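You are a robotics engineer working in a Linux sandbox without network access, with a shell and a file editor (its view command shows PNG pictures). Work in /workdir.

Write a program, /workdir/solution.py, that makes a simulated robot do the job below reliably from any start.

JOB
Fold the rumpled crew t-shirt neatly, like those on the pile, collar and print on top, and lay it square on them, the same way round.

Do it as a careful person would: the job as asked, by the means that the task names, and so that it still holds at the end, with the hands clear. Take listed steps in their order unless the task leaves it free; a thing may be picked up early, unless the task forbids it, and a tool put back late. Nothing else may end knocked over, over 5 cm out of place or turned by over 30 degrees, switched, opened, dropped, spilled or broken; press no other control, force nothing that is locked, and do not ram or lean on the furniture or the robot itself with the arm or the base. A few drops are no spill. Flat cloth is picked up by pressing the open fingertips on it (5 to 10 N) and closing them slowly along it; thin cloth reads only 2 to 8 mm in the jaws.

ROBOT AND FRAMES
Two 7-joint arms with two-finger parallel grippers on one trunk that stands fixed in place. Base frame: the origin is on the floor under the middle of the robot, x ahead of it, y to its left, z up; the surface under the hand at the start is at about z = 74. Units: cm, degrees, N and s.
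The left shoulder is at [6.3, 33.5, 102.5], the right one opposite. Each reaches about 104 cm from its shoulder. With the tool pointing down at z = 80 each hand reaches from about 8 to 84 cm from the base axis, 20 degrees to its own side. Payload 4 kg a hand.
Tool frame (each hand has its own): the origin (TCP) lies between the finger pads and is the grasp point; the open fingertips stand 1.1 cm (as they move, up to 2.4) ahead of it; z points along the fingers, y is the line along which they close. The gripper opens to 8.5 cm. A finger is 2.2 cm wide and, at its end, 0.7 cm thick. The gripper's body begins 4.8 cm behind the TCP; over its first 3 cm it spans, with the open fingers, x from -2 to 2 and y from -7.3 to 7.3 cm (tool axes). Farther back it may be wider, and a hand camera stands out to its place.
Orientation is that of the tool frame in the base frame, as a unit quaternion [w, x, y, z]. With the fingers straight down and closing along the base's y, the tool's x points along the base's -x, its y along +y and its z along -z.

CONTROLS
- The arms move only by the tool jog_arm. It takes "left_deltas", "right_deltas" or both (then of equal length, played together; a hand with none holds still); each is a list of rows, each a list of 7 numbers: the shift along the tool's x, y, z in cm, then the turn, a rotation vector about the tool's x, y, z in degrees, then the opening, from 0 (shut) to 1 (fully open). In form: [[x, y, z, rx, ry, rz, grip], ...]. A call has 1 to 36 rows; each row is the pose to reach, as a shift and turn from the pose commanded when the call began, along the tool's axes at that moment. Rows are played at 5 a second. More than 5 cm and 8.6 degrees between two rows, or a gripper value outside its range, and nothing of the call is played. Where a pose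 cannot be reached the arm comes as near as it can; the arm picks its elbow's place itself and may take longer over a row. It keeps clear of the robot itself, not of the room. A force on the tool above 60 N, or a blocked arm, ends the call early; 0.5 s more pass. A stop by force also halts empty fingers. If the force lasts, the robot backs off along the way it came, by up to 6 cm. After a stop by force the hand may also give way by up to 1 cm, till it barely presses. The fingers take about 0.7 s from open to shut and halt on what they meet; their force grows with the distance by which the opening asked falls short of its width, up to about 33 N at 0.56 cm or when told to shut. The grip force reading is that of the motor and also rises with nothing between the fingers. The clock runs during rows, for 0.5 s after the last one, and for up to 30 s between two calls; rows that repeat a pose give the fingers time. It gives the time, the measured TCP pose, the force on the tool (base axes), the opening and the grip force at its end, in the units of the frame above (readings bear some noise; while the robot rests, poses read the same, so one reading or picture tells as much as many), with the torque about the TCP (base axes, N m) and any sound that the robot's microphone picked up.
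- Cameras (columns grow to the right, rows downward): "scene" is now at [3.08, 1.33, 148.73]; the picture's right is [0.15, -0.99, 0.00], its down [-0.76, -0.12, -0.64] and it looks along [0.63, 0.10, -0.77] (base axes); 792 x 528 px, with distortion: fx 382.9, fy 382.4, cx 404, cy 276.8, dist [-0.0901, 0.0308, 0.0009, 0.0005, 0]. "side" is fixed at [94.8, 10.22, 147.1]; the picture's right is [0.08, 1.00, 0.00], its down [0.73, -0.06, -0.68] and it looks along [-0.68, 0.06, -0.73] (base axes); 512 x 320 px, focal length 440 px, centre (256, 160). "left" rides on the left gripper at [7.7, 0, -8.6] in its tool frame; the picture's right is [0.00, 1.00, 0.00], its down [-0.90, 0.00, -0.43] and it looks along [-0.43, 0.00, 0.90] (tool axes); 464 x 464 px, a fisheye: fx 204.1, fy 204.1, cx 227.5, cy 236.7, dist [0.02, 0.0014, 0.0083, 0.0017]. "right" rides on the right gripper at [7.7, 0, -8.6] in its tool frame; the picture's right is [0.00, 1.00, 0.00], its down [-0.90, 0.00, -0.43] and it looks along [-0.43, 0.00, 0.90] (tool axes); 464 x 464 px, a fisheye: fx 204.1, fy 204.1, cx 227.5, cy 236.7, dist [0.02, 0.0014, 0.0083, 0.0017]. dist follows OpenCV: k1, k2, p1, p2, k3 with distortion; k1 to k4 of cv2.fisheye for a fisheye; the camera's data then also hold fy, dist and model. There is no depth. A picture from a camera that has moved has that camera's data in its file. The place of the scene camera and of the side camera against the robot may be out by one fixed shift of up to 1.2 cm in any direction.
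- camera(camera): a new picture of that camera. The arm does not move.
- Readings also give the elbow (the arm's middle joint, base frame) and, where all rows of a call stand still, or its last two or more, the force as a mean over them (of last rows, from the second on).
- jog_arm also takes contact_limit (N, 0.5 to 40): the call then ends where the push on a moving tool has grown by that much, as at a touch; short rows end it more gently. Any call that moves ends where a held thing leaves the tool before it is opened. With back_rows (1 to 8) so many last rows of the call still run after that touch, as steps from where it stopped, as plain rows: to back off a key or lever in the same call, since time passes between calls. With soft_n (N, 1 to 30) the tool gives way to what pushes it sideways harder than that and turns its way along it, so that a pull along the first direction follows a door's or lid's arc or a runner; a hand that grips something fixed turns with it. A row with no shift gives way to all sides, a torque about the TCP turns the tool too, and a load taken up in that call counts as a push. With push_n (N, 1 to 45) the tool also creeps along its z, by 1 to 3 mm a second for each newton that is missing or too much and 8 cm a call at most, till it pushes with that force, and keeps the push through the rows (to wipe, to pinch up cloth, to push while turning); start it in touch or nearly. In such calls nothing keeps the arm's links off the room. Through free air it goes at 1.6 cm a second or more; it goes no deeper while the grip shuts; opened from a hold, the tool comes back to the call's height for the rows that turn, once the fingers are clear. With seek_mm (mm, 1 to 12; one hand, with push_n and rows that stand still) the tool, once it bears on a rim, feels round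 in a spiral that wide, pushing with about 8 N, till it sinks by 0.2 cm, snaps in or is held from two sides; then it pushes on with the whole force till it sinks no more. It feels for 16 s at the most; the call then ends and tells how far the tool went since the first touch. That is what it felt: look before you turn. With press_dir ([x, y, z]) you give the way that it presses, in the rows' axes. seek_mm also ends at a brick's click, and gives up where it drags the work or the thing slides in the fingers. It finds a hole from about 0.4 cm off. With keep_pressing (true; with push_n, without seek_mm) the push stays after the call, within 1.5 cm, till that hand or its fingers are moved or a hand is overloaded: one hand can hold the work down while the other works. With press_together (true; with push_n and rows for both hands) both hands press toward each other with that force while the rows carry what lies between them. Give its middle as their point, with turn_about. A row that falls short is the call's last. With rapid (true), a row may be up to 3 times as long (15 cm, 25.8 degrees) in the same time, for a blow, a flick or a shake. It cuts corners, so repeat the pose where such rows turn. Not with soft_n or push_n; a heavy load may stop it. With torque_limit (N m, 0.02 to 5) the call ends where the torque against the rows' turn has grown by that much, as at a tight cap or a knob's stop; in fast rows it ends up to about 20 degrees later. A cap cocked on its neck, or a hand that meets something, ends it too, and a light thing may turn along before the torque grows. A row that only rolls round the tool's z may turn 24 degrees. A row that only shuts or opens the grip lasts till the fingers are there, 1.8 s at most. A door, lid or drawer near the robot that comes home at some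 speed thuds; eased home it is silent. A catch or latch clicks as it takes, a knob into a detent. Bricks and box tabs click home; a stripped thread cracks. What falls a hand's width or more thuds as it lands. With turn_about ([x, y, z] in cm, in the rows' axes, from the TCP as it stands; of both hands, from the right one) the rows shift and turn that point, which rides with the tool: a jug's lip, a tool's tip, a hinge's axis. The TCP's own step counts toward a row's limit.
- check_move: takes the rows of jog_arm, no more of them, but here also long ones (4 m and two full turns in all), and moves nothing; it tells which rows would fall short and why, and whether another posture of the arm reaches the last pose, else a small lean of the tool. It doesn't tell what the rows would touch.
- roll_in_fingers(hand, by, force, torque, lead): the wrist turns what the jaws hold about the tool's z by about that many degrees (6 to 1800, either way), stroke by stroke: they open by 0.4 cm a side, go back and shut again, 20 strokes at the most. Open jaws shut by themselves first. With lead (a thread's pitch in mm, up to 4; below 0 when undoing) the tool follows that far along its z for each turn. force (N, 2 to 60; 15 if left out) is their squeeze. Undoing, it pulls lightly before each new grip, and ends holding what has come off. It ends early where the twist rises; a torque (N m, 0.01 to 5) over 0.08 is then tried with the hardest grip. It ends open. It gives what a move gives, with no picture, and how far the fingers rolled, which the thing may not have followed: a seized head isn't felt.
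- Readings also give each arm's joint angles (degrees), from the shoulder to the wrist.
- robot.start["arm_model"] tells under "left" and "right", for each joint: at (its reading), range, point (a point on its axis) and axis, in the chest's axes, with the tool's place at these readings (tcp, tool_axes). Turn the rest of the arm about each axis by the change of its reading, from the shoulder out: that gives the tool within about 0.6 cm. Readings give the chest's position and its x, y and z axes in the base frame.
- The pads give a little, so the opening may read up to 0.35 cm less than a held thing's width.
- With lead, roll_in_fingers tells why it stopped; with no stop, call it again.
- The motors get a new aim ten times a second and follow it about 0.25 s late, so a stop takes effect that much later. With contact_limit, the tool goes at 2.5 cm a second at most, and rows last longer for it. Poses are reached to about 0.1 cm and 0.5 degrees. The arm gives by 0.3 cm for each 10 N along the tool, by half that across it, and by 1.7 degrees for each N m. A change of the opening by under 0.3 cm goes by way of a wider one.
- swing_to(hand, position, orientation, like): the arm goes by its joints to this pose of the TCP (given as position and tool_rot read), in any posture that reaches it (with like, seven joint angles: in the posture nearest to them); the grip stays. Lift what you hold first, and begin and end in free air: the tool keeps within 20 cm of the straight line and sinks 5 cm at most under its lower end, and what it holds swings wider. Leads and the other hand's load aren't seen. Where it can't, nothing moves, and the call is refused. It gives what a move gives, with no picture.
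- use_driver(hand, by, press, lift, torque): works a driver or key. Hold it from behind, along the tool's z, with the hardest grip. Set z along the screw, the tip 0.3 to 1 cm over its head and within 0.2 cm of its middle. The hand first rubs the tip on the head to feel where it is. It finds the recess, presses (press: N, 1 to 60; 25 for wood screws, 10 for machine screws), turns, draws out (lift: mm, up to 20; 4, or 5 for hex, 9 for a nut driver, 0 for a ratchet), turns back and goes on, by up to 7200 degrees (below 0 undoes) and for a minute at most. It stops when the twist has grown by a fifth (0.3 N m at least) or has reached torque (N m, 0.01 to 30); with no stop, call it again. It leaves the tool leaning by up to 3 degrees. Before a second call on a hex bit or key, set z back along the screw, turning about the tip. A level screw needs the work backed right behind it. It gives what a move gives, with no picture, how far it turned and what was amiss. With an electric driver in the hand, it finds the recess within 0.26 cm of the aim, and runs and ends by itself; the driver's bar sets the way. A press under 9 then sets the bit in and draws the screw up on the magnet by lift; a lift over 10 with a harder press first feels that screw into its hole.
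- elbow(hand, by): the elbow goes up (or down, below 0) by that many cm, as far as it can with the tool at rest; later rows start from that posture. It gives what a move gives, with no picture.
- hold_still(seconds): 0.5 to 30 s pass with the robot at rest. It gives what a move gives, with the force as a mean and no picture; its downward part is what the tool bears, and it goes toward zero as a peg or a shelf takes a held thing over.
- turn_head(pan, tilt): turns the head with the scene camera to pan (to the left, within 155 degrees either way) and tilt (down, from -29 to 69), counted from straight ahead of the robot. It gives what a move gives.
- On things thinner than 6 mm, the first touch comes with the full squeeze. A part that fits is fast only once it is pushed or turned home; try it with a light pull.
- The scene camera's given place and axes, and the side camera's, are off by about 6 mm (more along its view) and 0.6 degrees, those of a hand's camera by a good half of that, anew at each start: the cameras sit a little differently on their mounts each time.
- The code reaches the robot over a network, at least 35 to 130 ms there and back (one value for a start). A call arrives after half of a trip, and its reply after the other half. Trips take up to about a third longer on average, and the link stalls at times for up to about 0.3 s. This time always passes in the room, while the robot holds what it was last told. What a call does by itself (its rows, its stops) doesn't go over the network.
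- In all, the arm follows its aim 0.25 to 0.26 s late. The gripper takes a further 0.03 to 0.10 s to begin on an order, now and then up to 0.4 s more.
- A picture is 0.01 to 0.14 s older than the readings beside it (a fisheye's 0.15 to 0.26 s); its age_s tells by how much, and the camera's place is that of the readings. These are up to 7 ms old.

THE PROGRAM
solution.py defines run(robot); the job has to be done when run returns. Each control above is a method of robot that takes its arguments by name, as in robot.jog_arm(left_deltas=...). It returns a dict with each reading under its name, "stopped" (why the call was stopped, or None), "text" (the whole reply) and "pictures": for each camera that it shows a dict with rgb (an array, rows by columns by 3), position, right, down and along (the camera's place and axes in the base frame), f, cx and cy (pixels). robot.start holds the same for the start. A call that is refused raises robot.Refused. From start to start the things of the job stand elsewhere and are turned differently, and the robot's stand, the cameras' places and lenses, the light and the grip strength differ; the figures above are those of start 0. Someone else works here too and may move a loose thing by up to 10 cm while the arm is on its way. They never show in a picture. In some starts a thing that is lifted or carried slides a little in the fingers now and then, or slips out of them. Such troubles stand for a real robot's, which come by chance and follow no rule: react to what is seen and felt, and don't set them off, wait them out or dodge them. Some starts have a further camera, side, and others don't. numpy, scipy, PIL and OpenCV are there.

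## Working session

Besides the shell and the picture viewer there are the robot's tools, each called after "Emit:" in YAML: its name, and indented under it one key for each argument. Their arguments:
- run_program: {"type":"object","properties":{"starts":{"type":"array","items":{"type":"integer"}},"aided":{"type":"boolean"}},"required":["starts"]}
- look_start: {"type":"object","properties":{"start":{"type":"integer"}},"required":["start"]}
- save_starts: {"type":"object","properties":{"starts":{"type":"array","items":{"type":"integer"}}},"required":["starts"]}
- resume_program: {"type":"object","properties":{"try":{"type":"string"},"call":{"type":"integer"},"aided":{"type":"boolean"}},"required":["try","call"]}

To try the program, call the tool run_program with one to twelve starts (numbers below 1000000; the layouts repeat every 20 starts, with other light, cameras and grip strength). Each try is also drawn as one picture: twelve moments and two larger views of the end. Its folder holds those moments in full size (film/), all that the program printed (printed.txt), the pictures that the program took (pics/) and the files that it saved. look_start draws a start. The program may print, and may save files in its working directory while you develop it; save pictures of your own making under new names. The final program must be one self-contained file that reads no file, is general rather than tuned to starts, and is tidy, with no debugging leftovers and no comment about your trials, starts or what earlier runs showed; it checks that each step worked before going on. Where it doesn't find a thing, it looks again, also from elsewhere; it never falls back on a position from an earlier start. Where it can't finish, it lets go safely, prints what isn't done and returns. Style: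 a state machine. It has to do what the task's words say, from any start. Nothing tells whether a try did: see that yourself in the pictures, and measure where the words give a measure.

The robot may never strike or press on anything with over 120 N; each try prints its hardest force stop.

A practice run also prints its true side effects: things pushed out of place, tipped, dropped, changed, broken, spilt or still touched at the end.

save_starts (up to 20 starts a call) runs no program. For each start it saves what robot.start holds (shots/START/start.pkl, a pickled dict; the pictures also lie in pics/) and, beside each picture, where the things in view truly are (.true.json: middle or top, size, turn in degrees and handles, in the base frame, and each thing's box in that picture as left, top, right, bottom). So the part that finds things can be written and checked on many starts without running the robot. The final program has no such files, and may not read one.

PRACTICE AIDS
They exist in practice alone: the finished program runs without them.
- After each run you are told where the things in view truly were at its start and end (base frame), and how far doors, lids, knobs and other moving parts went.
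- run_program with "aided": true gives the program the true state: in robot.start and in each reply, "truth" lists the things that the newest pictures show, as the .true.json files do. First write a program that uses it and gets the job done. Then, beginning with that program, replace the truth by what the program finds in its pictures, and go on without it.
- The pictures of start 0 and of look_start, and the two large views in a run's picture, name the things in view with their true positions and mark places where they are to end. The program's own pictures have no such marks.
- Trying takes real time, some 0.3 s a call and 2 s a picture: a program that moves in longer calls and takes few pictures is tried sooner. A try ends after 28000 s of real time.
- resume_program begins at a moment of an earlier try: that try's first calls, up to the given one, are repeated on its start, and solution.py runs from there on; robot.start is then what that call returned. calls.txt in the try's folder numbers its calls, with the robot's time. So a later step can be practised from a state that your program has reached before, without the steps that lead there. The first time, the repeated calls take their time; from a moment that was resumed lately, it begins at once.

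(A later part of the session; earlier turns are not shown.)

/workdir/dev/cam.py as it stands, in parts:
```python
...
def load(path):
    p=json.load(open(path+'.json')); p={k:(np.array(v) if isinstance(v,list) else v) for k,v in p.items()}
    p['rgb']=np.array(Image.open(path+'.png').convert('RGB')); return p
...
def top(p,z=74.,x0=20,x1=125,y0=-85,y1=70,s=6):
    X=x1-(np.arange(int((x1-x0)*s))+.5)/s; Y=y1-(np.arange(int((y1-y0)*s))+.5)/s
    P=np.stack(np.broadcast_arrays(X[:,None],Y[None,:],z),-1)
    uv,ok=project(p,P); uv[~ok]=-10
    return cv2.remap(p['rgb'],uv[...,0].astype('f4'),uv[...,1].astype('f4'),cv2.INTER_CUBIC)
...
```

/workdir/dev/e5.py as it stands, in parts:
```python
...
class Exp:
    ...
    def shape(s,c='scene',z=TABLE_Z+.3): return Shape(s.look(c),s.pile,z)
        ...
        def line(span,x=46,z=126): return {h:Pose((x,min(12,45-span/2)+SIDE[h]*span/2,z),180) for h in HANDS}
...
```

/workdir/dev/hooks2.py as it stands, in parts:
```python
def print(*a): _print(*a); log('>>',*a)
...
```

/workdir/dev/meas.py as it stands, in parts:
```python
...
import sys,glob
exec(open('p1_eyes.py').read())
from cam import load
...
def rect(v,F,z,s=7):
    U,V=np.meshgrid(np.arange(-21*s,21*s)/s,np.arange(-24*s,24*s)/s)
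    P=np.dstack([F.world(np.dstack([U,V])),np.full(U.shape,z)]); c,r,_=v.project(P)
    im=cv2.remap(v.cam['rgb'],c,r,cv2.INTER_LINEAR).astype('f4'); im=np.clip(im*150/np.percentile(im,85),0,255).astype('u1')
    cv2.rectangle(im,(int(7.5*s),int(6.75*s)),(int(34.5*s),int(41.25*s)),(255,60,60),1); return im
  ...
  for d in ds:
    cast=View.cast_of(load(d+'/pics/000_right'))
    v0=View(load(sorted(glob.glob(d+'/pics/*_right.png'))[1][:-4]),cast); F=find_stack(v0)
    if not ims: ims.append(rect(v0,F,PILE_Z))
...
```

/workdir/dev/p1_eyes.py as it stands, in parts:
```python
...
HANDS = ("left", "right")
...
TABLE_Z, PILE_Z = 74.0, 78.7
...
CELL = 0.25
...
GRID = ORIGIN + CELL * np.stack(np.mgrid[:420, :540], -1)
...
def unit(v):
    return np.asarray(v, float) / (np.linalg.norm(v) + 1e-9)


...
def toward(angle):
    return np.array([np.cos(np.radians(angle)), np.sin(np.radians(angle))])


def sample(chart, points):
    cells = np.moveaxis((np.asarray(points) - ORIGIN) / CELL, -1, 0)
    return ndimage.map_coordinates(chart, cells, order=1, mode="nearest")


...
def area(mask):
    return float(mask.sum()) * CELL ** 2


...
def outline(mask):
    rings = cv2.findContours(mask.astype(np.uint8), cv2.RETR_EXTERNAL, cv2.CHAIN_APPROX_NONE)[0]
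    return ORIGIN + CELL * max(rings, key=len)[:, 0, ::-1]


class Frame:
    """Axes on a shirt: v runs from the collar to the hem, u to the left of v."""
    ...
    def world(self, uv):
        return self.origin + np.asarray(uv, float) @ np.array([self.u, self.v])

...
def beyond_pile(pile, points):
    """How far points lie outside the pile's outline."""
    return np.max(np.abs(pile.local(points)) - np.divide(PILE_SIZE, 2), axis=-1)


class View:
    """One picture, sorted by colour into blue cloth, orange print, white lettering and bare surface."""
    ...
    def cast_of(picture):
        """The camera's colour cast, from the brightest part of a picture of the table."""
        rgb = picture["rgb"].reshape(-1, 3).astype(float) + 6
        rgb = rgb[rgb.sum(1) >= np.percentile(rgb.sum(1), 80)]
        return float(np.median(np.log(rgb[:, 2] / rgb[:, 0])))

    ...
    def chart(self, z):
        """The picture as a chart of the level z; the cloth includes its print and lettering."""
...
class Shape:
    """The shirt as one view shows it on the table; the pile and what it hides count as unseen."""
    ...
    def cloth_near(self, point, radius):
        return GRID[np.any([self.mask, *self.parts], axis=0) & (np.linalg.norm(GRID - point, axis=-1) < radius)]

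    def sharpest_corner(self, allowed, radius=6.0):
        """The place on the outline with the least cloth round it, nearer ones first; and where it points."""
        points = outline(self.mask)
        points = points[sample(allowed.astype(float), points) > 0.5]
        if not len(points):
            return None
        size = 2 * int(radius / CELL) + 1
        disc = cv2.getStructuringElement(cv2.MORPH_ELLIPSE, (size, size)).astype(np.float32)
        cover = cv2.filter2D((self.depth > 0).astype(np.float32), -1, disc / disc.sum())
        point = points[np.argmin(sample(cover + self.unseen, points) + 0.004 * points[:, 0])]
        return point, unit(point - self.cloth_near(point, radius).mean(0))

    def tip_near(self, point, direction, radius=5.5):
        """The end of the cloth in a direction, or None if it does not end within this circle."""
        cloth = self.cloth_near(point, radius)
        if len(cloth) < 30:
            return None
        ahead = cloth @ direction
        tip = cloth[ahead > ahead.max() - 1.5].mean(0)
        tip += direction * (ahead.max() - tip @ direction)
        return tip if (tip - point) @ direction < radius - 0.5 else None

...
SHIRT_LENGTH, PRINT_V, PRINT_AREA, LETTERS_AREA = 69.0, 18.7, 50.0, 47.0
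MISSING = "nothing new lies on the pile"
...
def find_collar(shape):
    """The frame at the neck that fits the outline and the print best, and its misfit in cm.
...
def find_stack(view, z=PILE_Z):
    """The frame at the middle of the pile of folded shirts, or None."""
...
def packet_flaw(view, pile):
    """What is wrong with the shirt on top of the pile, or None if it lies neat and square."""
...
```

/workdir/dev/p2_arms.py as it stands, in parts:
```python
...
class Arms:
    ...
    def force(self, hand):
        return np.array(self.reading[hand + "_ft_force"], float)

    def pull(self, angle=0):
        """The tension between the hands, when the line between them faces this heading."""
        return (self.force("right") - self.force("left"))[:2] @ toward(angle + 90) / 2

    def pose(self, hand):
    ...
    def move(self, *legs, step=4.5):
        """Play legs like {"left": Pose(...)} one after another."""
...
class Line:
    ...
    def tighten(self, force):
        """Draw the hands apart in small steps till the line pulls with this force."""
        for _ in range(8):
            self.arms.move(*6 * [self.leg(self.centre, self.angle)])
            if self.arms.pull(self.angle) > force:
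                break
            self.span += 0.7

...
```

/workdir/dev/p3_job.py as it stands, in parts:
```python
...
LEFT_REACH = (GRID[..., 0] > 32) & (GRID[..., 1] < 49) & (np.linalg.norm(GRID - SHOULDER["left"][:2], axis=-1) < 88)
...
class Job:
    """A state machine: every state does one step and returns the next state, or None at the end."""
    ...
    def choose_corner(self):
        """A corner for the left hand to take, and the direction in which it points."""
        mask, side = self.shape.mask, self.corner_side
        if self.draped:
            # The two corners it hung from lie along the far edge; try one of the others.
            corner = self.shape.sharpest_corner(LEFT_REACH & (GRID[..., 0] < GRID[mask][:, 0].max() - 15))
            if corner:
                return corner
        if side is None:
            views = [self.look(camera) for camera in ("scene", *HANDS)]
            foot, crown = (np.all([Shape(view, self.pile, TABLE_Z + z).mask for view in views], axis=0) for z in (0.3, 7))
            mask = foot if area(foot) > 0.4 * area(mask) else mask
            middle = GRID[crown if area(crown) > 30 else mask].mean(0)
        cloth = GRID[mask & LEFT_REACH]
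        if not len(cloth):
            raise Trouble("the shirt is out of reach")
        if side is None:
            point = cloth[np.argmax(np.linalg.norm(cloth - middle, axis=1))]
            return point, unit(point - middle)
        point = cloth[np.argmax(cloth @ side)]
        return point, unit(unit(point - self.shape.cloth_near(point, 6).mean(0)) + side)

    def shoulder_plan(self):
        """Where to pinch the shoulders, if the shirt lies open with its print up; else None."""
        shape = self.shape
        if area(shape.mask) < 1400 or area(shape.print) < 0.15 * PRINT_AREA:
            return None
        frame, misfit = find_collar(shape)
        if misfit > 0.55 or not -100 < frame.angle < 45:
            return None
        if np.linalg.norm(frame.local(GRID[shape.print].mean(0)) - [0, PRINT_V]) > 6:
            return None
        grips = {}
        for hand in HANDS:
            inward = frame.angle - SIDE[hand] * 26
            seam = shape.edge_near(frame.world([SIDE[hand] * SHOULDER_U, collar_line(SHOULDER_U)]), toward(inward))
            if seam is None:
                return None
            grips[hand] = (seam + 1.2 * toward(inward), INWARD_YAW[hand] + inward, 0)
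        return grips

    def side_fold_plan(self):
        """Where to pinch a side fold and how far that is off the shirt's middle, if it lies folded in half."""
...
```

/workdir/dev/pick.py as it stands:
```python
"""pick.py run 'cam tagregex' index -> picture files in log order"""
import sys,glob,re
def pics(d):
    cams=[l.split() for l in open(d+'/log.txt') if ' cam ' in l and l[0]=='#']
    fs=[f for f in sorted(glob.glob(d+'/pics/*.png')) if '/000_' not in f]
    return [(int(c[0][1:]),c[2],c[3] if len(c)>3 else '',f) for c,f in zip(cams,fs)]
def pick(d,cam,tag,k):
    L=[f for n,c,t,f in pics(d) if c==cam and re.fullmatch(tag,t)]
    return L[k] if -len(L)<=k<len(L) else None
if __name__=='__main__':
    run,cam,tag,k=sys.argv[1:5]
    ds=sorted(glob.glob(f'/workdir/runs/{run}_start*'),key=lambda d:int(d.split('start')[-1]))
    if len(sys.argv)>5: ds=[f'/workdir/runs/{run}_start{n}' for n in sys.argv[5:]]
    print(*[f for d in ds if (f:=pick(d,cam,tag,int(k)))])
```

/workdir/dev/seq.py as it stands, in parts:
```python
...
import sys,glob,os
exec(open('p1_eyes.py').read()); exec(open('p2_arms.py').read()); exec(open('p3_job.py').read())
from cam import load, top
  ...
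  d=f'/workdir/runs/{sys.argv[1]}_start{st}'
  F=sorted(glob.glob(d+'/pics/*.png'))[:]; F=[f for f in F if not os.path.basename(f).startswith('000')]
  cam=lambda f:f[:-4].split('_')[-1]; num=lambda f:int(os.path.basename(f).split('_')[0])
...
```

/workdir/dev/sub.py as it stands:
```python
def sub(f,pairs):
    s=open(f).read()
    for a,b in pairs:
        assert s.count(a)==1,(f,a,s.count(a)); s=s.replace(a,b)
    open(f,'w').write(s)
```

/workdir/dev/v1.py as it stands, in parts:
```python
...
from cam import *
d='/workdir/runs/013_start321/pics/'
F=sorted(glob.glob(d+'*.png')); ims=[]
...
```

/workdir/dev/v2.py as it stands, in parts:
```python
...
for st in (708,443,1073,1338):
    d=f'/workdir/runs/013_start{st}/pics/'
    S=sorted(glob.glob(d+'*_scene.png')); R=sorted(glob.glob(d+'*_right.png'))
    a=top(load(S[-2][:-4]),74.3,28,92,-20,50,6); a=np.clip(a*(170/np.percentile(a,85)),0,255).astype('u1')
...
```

View /tmp/a.png

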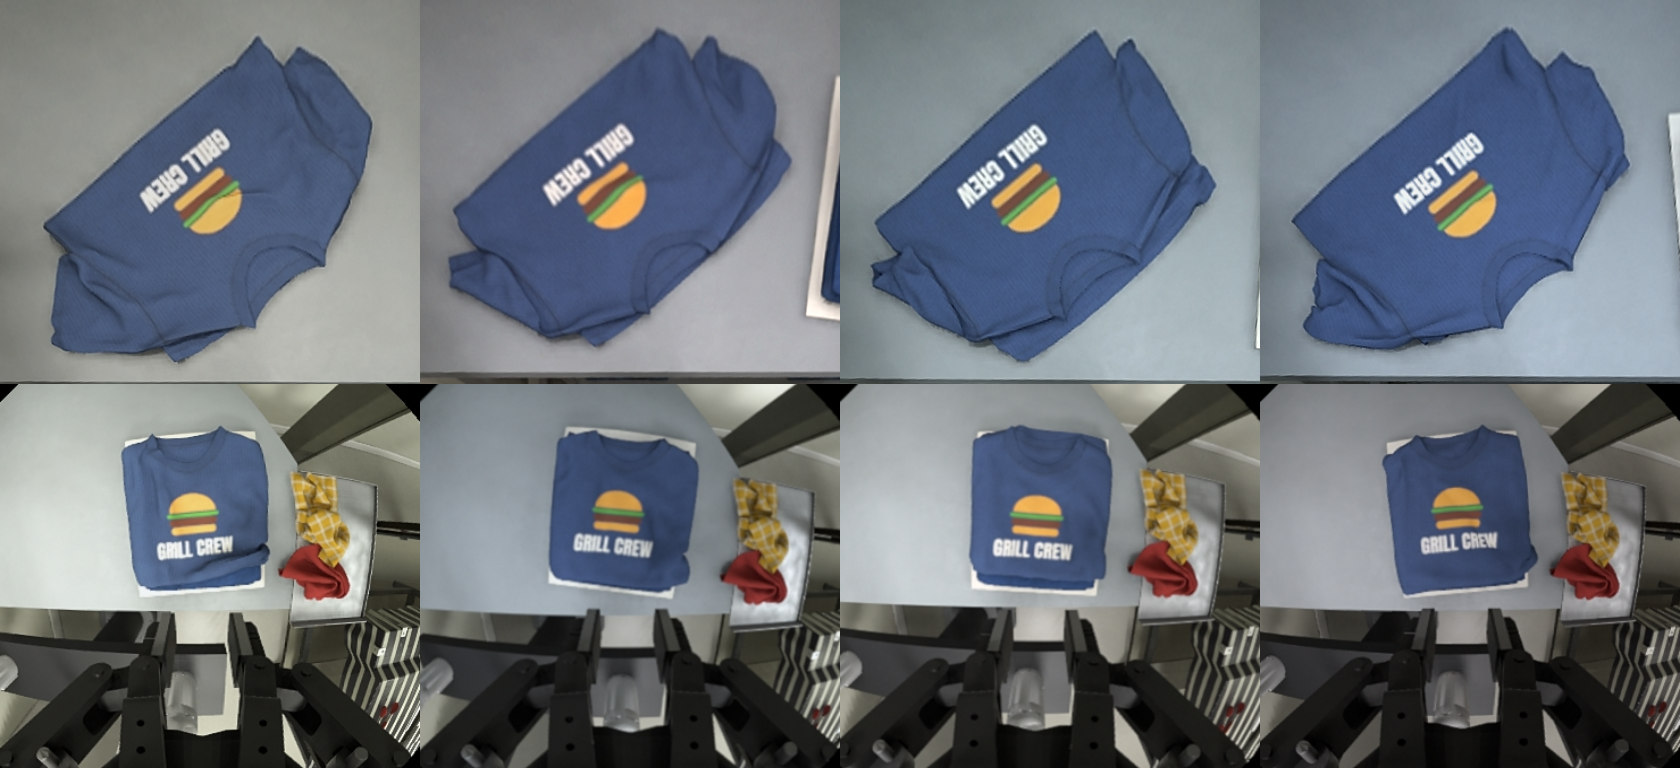

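View /workdir/runs/013_start708/film.png

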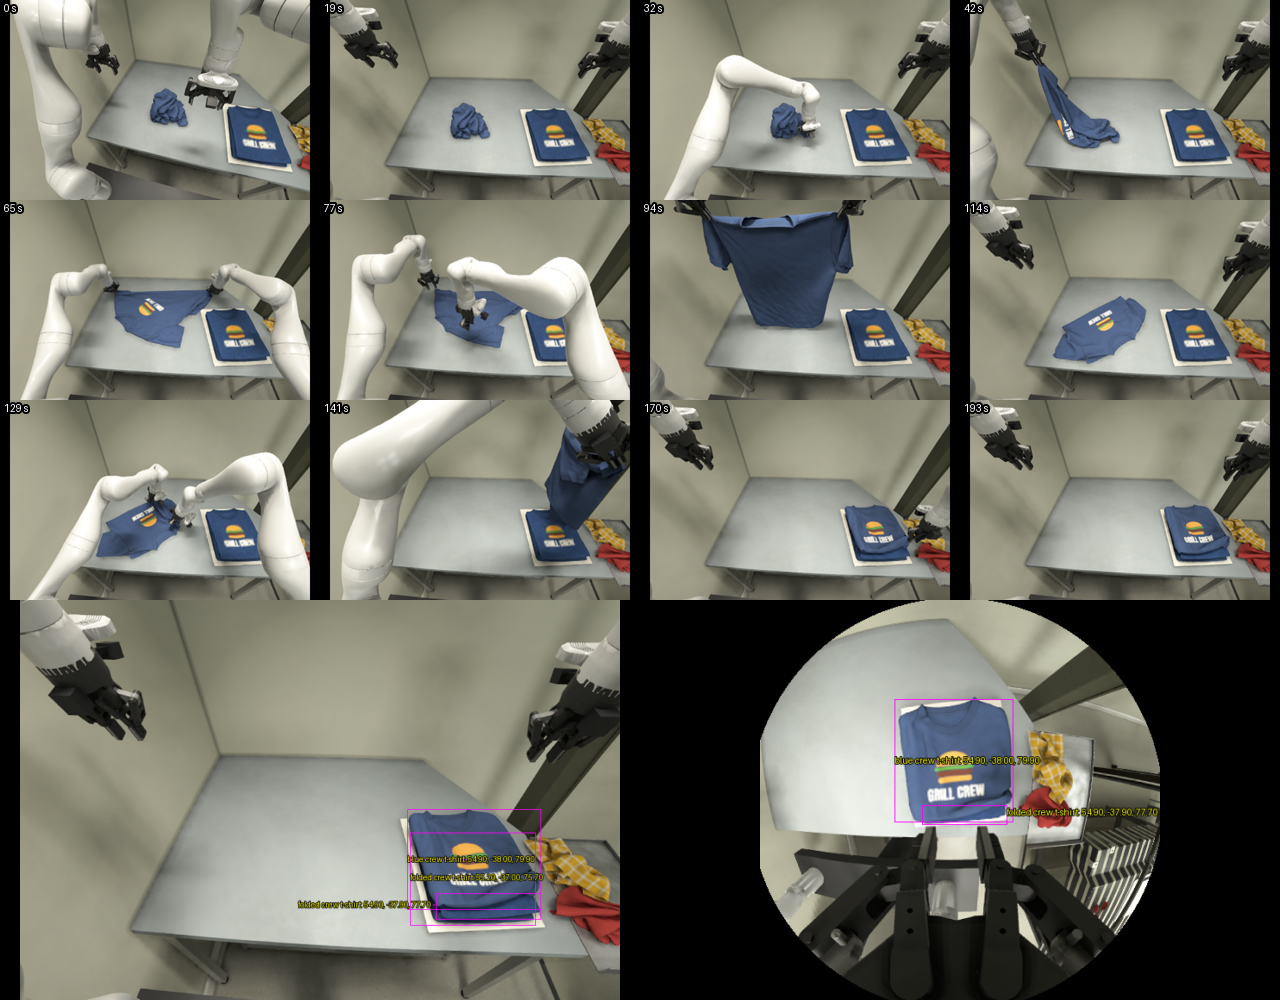

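```bash
cd /workdir/dev; cat > v3.py <<'EOF'
import glob,os,sys
from cam import *
ims=[]
for st in (708,443,1073,1338,200,564,686,830,951,1194,1215):
    d=f'/workdir/runs/013_start{st}/pics/'
    S=sorted(glob.glob(d+'*_scene.png'))
    b=np.array(Image.open(S[-1]).convert('RGB'))[0:400,200:600].copy(); b=np.clip(b*1.5,0,255).astype('u1'); cv2.putText(b,str(st),(4,390),0,.55,(255,255,0),2)
    ims.append(b)
ims.append(ims[0]*0)
Image.fromarray(np.vstack([np.hstack(ims[i:i+4]) for i in (0,4,8)])).save('/tmp/a.png')
EOF
python3 v3.py
```

```text
(no output)
```

View /tmp/a.png

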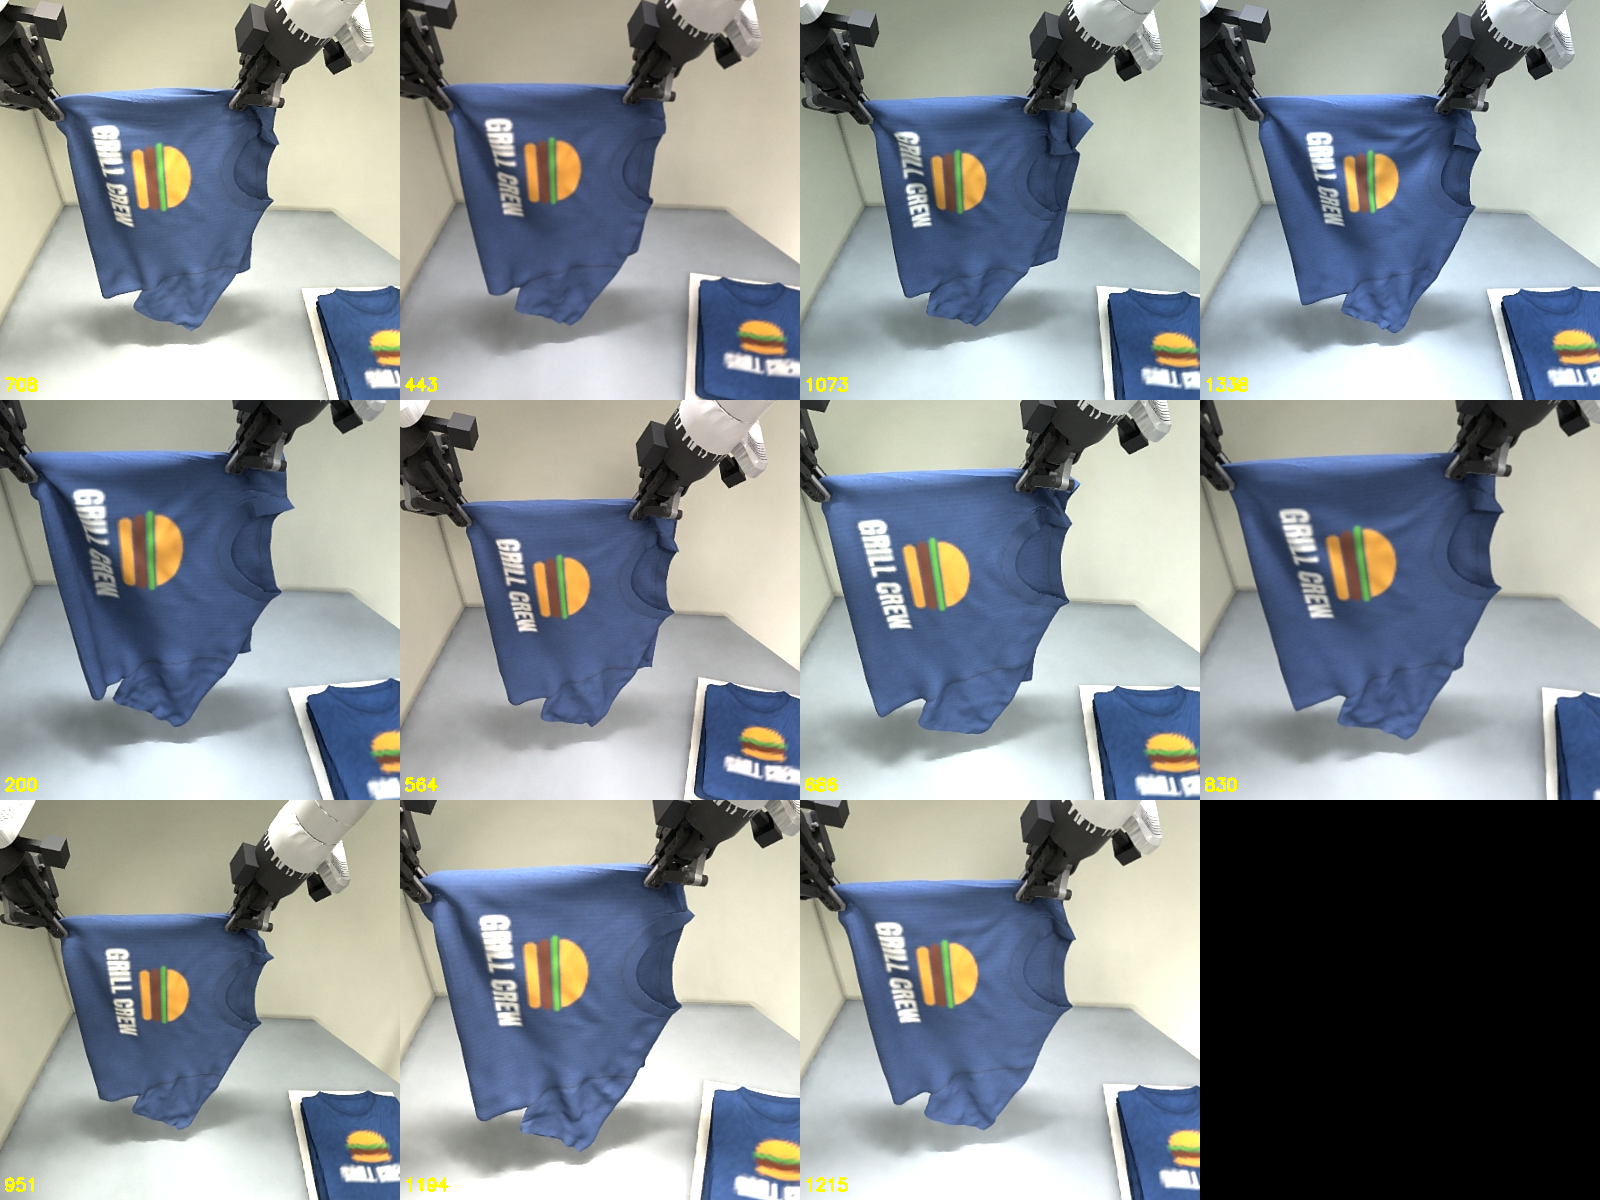

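```bash
cd /workdir/dev; cat > t21.py <<'EOF'
import sys,glob
exec(open('p1_eyes.py').read())
from cam import load
from meas import rect
from PIL import Image
out=[]
for d in sorted(glob.glob('/workdir/runs/01[0123]_start*')):
    cast=View.cast_of(load(d+'/pics/000_right')); R=sorted(glob.glob(d+'/pics/*_right.png'))
    F=find_stack(View(load(R[1][:-4]),cast)); v=View(load(R[-1][:-4]),cast)
    fl=packet_flaw(v,F)
    if fl==MISSING: continue
    ch=v.chart(PILE_Z+2.3); fr=Frame(GRID[ch.orange&ch.cloth&(beyond_pile(F,GRID)<0)].mean(0)-PRINT_V*F.v,F.angle)
    patch=np.stack(np.meshgrid(np.arange(9.8,12,CELL),np.arange(22,30,CELL)),-1)
    m=[float(sample(ch.creases,fr.world(patch*[s,1])).max(0).mean()) for s in (1,-1)]
    out.append((max(m),d[14:],m,fl,rect(v,F,81.)))
out.sort(key=lambda o:-o[0])
for o in out[:15]: print(o[1],np.round(o[2],2),o[3]); cv2.putText(o[4],o[1]+' %.2f'%o[0],(4,16),0,.5,(255,255,0),1)
ims=[o[4] for o in out[:10]]
Image.fromarray(np.vstack([np.hstack(ims[i:i+5]) for i in range(0,len(ims),5)])).save('/tmp/a.png'); print(len(out))
EOF
timeout 560 python3 t21.py
```

```text
013_start708 [0.39 0.02] None
010_start16 [0.28 0.03] None
010_start20 [0.19 0.02] None
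012_start17 [0.12 0.03] None
011_start8 [0.11 0.02] None
012_start9 [0.09 0.02] None
010_start41 [0.07 0.01] None
013_start1073 [0.06 0.05] None
012_start4 [0.06 0.02] None
010_start22 [0.04 0.06] the collar does not lie flat
011_start1 [0.06 0.02] None
013_start1215 [0.06 0.02] None
012_start7 [0.06 0.02] None
010_start18 [0.04 0.06] None
010_start15 [0.05 0.03] None
45
```

View /tmp/a.png

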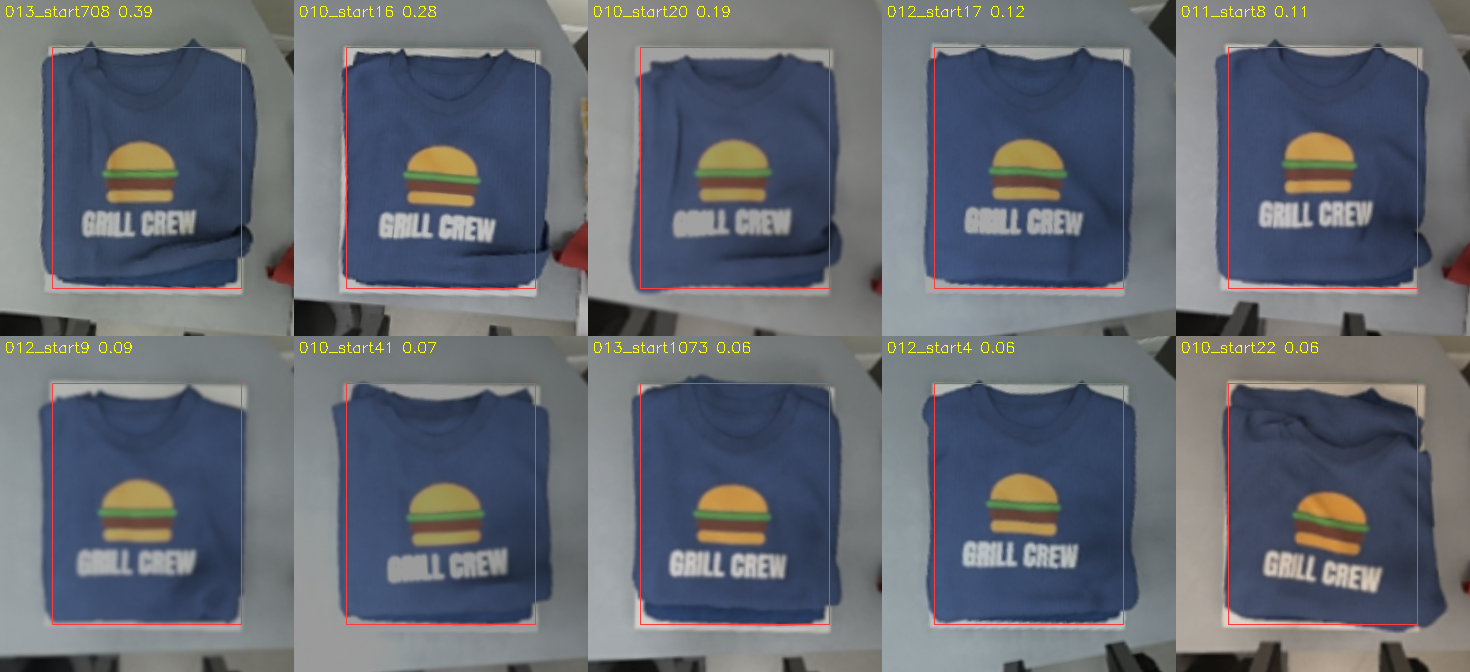

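```bash
cd /workdir; for d in runs/01[012]_start*; do echo $d $(grep ' own ' $d/log.txt | tail -1 | sed 's/.*open/open/'); done; tail -8 runs/013_start708/calls.txt; tail -8 runs/010_start16/calls.txt
```

```text
runs/010_start12 open 0.3 top 83.0
runs/010_start13 open 0.22 top 82.9
runs/010_start14 open 0.28 top 85.3
runs/010_start15 open 0.28 top 84.2
runs/010_start16 open 0.29 top 83.8
runs/010_start17 open 0.29 top 83.8
runs/010_start18 open 0.29 top 84.6
runs/010_start19 open 0.29 top 83.4
runs/010_start20 open 0.28 top 85.4
runs/010_start22 open 0.29 top 83.8
runs/010_start23 open 0.29 top 84.6
runs/010_start41 open 0.28 top 84.4
runs/011_start0 open 0.3 top 82.8
runs/011_start1 open 0.29 top 82.3
runs/011_start10 open 0.29 top 83.9
runs/011_start1007 open 0.3 top 82.8
runs/011_start105 open 0.29 top 83.1
runs/011_start106 open 0.29 top 83.0
runs/011_start13 open 0.29 top 84.3
runs/011_start14 open 0.29 top 83.0
runs/011_start16 open 0.29 top 83.3
runs/011_start3 open 0.3 top 83.4
runs/011_start5 open 0.29 top 83.8
runs/011_start8 open 0.29 top 83.6
runs/012_start11 open 0.61 top 77.3
runs/012_start12 open 0.29 top 82.2
runs/012_start15 open 0.29 top 83.1
runs/012_start17 open 0.29 top 82.4
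runs/012_start18 open 0.29 top 82.3
runs/012_start19 open 0.3 top 82.0
runs/012_start2 open 0.3 top 82.3
runs/012_start4 open 0.29 top 82.3
runs/012_start6 open 0.44 top 77.7
runs/012_start7 open 0.28 top 82.9
runs/012_start77010 open 0.3 top 82.8
runs/012_start9 open 0.29 top 83.3
91 184.7 s jog_arm
92 185.7 s jog_arm
93 187.0 s jog_arm
94 188.2 s jog_arm
95 189.3 s jog_arm
96 191.7 s jog_arm
97 191.9 s camera
98 192.8 s jog_arm
65 139.8 s jog_arm
66 143.6 s swing_to
67 145.2 s jog_arm
68 148.8 s swing_to
69 149.9 s jog_arm
70 150.0 s camera
71 151.3 s jog_arm
72 151.5 s camera
```

```bash
cd /workdir/dev; cat > e14.py <<'EOF'
from sub import sub
s=open('p1_eyes.py').read()
a=s.index("    def sharpest_corner"); b=s.index("    def tip_near")
s=s[:a]+'''    def free_corner(self, allowed, preferred, radius=6.0):
        """The sharpest corner of the outline, rather one in the preferred direction; and where it points.

        A sleeve has one long straight edge only. It is taken some way along that edge, because then
        the opposite corner of the hem hangs lower than the other sleeve.
        """
        ring, size = outline(self.mask), 2 * int(radius / CELL) + 1
        disc = cv2.getStructuringElement(cv2.MORPH_ELLIPSE, (size, size)).astype(np.float32)
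        cover = cv2.filter2D((self.depth > 0).astype(np.float32), -1, disc / disc.sum())
        ring = np.roll(ring, -np.argmin(sample(cover + self.unseen + ~allowed, ring) - 0.004 * ring @ preferred), axis=0)
        point, edges = ring[0], []
        for path in (ring, ring[::-1]):
            distance = np.linalg.norm(path - point, axis=1)
            edge = path[:max(3, np.argmax(distance > 22))]
            edges.append((np.sqrt(abs(np.linalg.eigvalsh(np.cov(edge.T))[0])), path[np.argmax(distance > 7)]))
        (bend, place), (other_bend, _) = sorted(edges, key=lambda edge: edge[0])
        if other_bend > bend + 0.4:
            point = place
        return point, unit(point - self.cloth_near(point, radius).mean(0))

'''+s[b:]
open('p1_eyes.py','w').write(s)
sub('p3_job.py',[
('''            # The two corners it hung from lie along the far edge; try one of the others.
            corner = self.shape.sharpest_corner(LEFT_REACH & (GRID[..., 0] < GRID[mask][:, 0].max() - 15))
            if corner:
                return corner
''','''            # It hung from the corners at the far edge. Which of the others brings the print up depends on the side shown.
            near = LEFT_REACH & (GRID[..., 0] < GRID[mask][:, 0].max() - 15)
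            if (near & mask).any():
                return self.shape.free_corner(near, toward(160 if area(self.shape.print) > 5 else 200))
'''),
("not -100 < frame.angle < 45","not -100 < frame.angle < 60"),
])
sub('p2_arms.py',[
('''        return (self.force("right") - self.force("left"))[:2] @ toward(angle + 90) / 2
''','''        left, right = (np.array(self.reading.get(hand + "_mean force") or self.force(hand)) for hand in HANDS)
        return (right - left)[:2] @ toward(angle + 90) / 2
'''),
("        for _ in range(8):\n            self.arms.move(*6","        for _ in range(10):\n            self.arms.move(*6"),
])
EOF
python3 e14.py; cat > t20.py <<'EOF'
import sys,glob,re,os
exec(open('p1_eyes.py').read()); exec(open('p2_arms.py').read()); exec(open('p3_job.py').read())
from cam import load, top
from PIL import Image
ims=[]
for d in [f'/workdir/runs/012_start{n}' for n in (4,6,9,11,15,17)]+['/workdir/runs/013_start321']:
    F=sorted(glob.glob(d+'/pics/*.png'))[:]; F=[f for f in F if not os.path.basename(f).startswith('000')]
    cam=lambda f:f[:-4].split('_')[-1]; num=lambda f:int(os.path.basename(f).split('_')[0])
    V=lambda f:View(load(f[:-4]),View.cast_of(load(d+'/pics/000_'+cam(f))))
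    pile=find_stack(V(F[0])); J=Job.__new__(Job)
    for i,f in enumerate(F):
        if cam(f)=='scene' and cam(F[i-1])=='right' and num(F[i-1])==num(f)-1:
            J.shape=Shape(V(f),pile); m=J.shape.mask
            if not m.any() or GRID[m][:,0].max()<84 or J.side_fold_plan(): continue
            pl=J.shoulder_plan()
            if pl and find_collar(J.shape)[0].angle<20: continue
            J.draped=True; J.corner_side=None; p,dr=J.choose_corner()
            x0,x1,y0,y1,s=28,100,-38,56,2.1
            im=top(load(f[:-4]),74.3,x0,x1,y0,y1,s); im=np.clip(im*(170/np.percentile(im,85)),0,255).astype('u1')
            px=lambda p:(int((y1-p[1])*s),int((x1-p[0])*s))
            cv2.circle(im,px(p),5,(255,0,0),1); cv2.line(im,px(p),px(p+8*dr),(255,0,0),1)
            if pl:
                for h in pl: cv2.circle(im,px(pl[h][0]),3,(0,255,0),1)
                print(d,num(f),pl,find_collar(J.shape)[0].origin)
            cv2.putText(im,f'{d.split("start")[-1]}#{num(f)}',(2,im.shape[0]-4),0,.4,(255,255,0),1); ims.append(im)
while len(ims)%8: ims.append(ims[0]*0)
Image.fromarray(np.vstack([np.hstack(ims[i:i+8]) for i in range(0,len(ims),8)])).save('/tmp/a.png')
EOF
timeout 560 python3 t20.py
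```

```text
/workdir/runs/012_start4 153 {'left': (array([44.98446984,  3.00318663]), 299.58167169807933, 0), 'right': (array([ 80.13457242, -23.69599711]), 171.58167169807933, 0)} [ 58.10670908 -15.91443931]
/workdir/runs/012_start6 97 {'left': (array([35.87886846, 26.68773974]), 280.2991045997815, 0), 'right': (array([61.38619178, -7.43011788]), 152.29910459978151, 0)} [41.7226881   4.44440821]
/workdir/runs/012_start6 118 {'left': (array([36.25841901, 24.48253898]), 283.1027354993267, 0), 'right': (array([62.42754971, -9.14047289]), 155.10273549932668, 0)} [42.50145775  2.39298251]
/workdir/runs/012_start6 139 {'left': (array([35.67429591, 24.08857829]), 285.18685303653365, 0), 'right': (array([63.16519193, -8.28397542]), 157.18685303653368, 0)} [42.71652906  2.24067243]
/workdir/runs/012_start6 159 {'left': (array([35.40896788, 24.40829554]), 284.8442199828346, 0), 'right': (array([62.3650381 , -7.32164644]), 156.84421998283463, 0)} [41.54712302  2.31371402]
/workdir/runs/012_start6 227 {'left': (array([47.16353463,  7.24297865]), 282.3052093821399, 0), 'right': (array([ 74.6409797 , -24.49796114]), 154.30520938213988, 0)} [ 53.88012485 -14.76083945]
/workdir/runs/013_start321 120 {'left': (array([52.04742272,  5.79450715]), 289.56459596386935, 0), 'right': (array([ 82.14473329, -25.98115102]), 161.56459596386935, 0)} [ 61.58483608 -15.15072884]
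```

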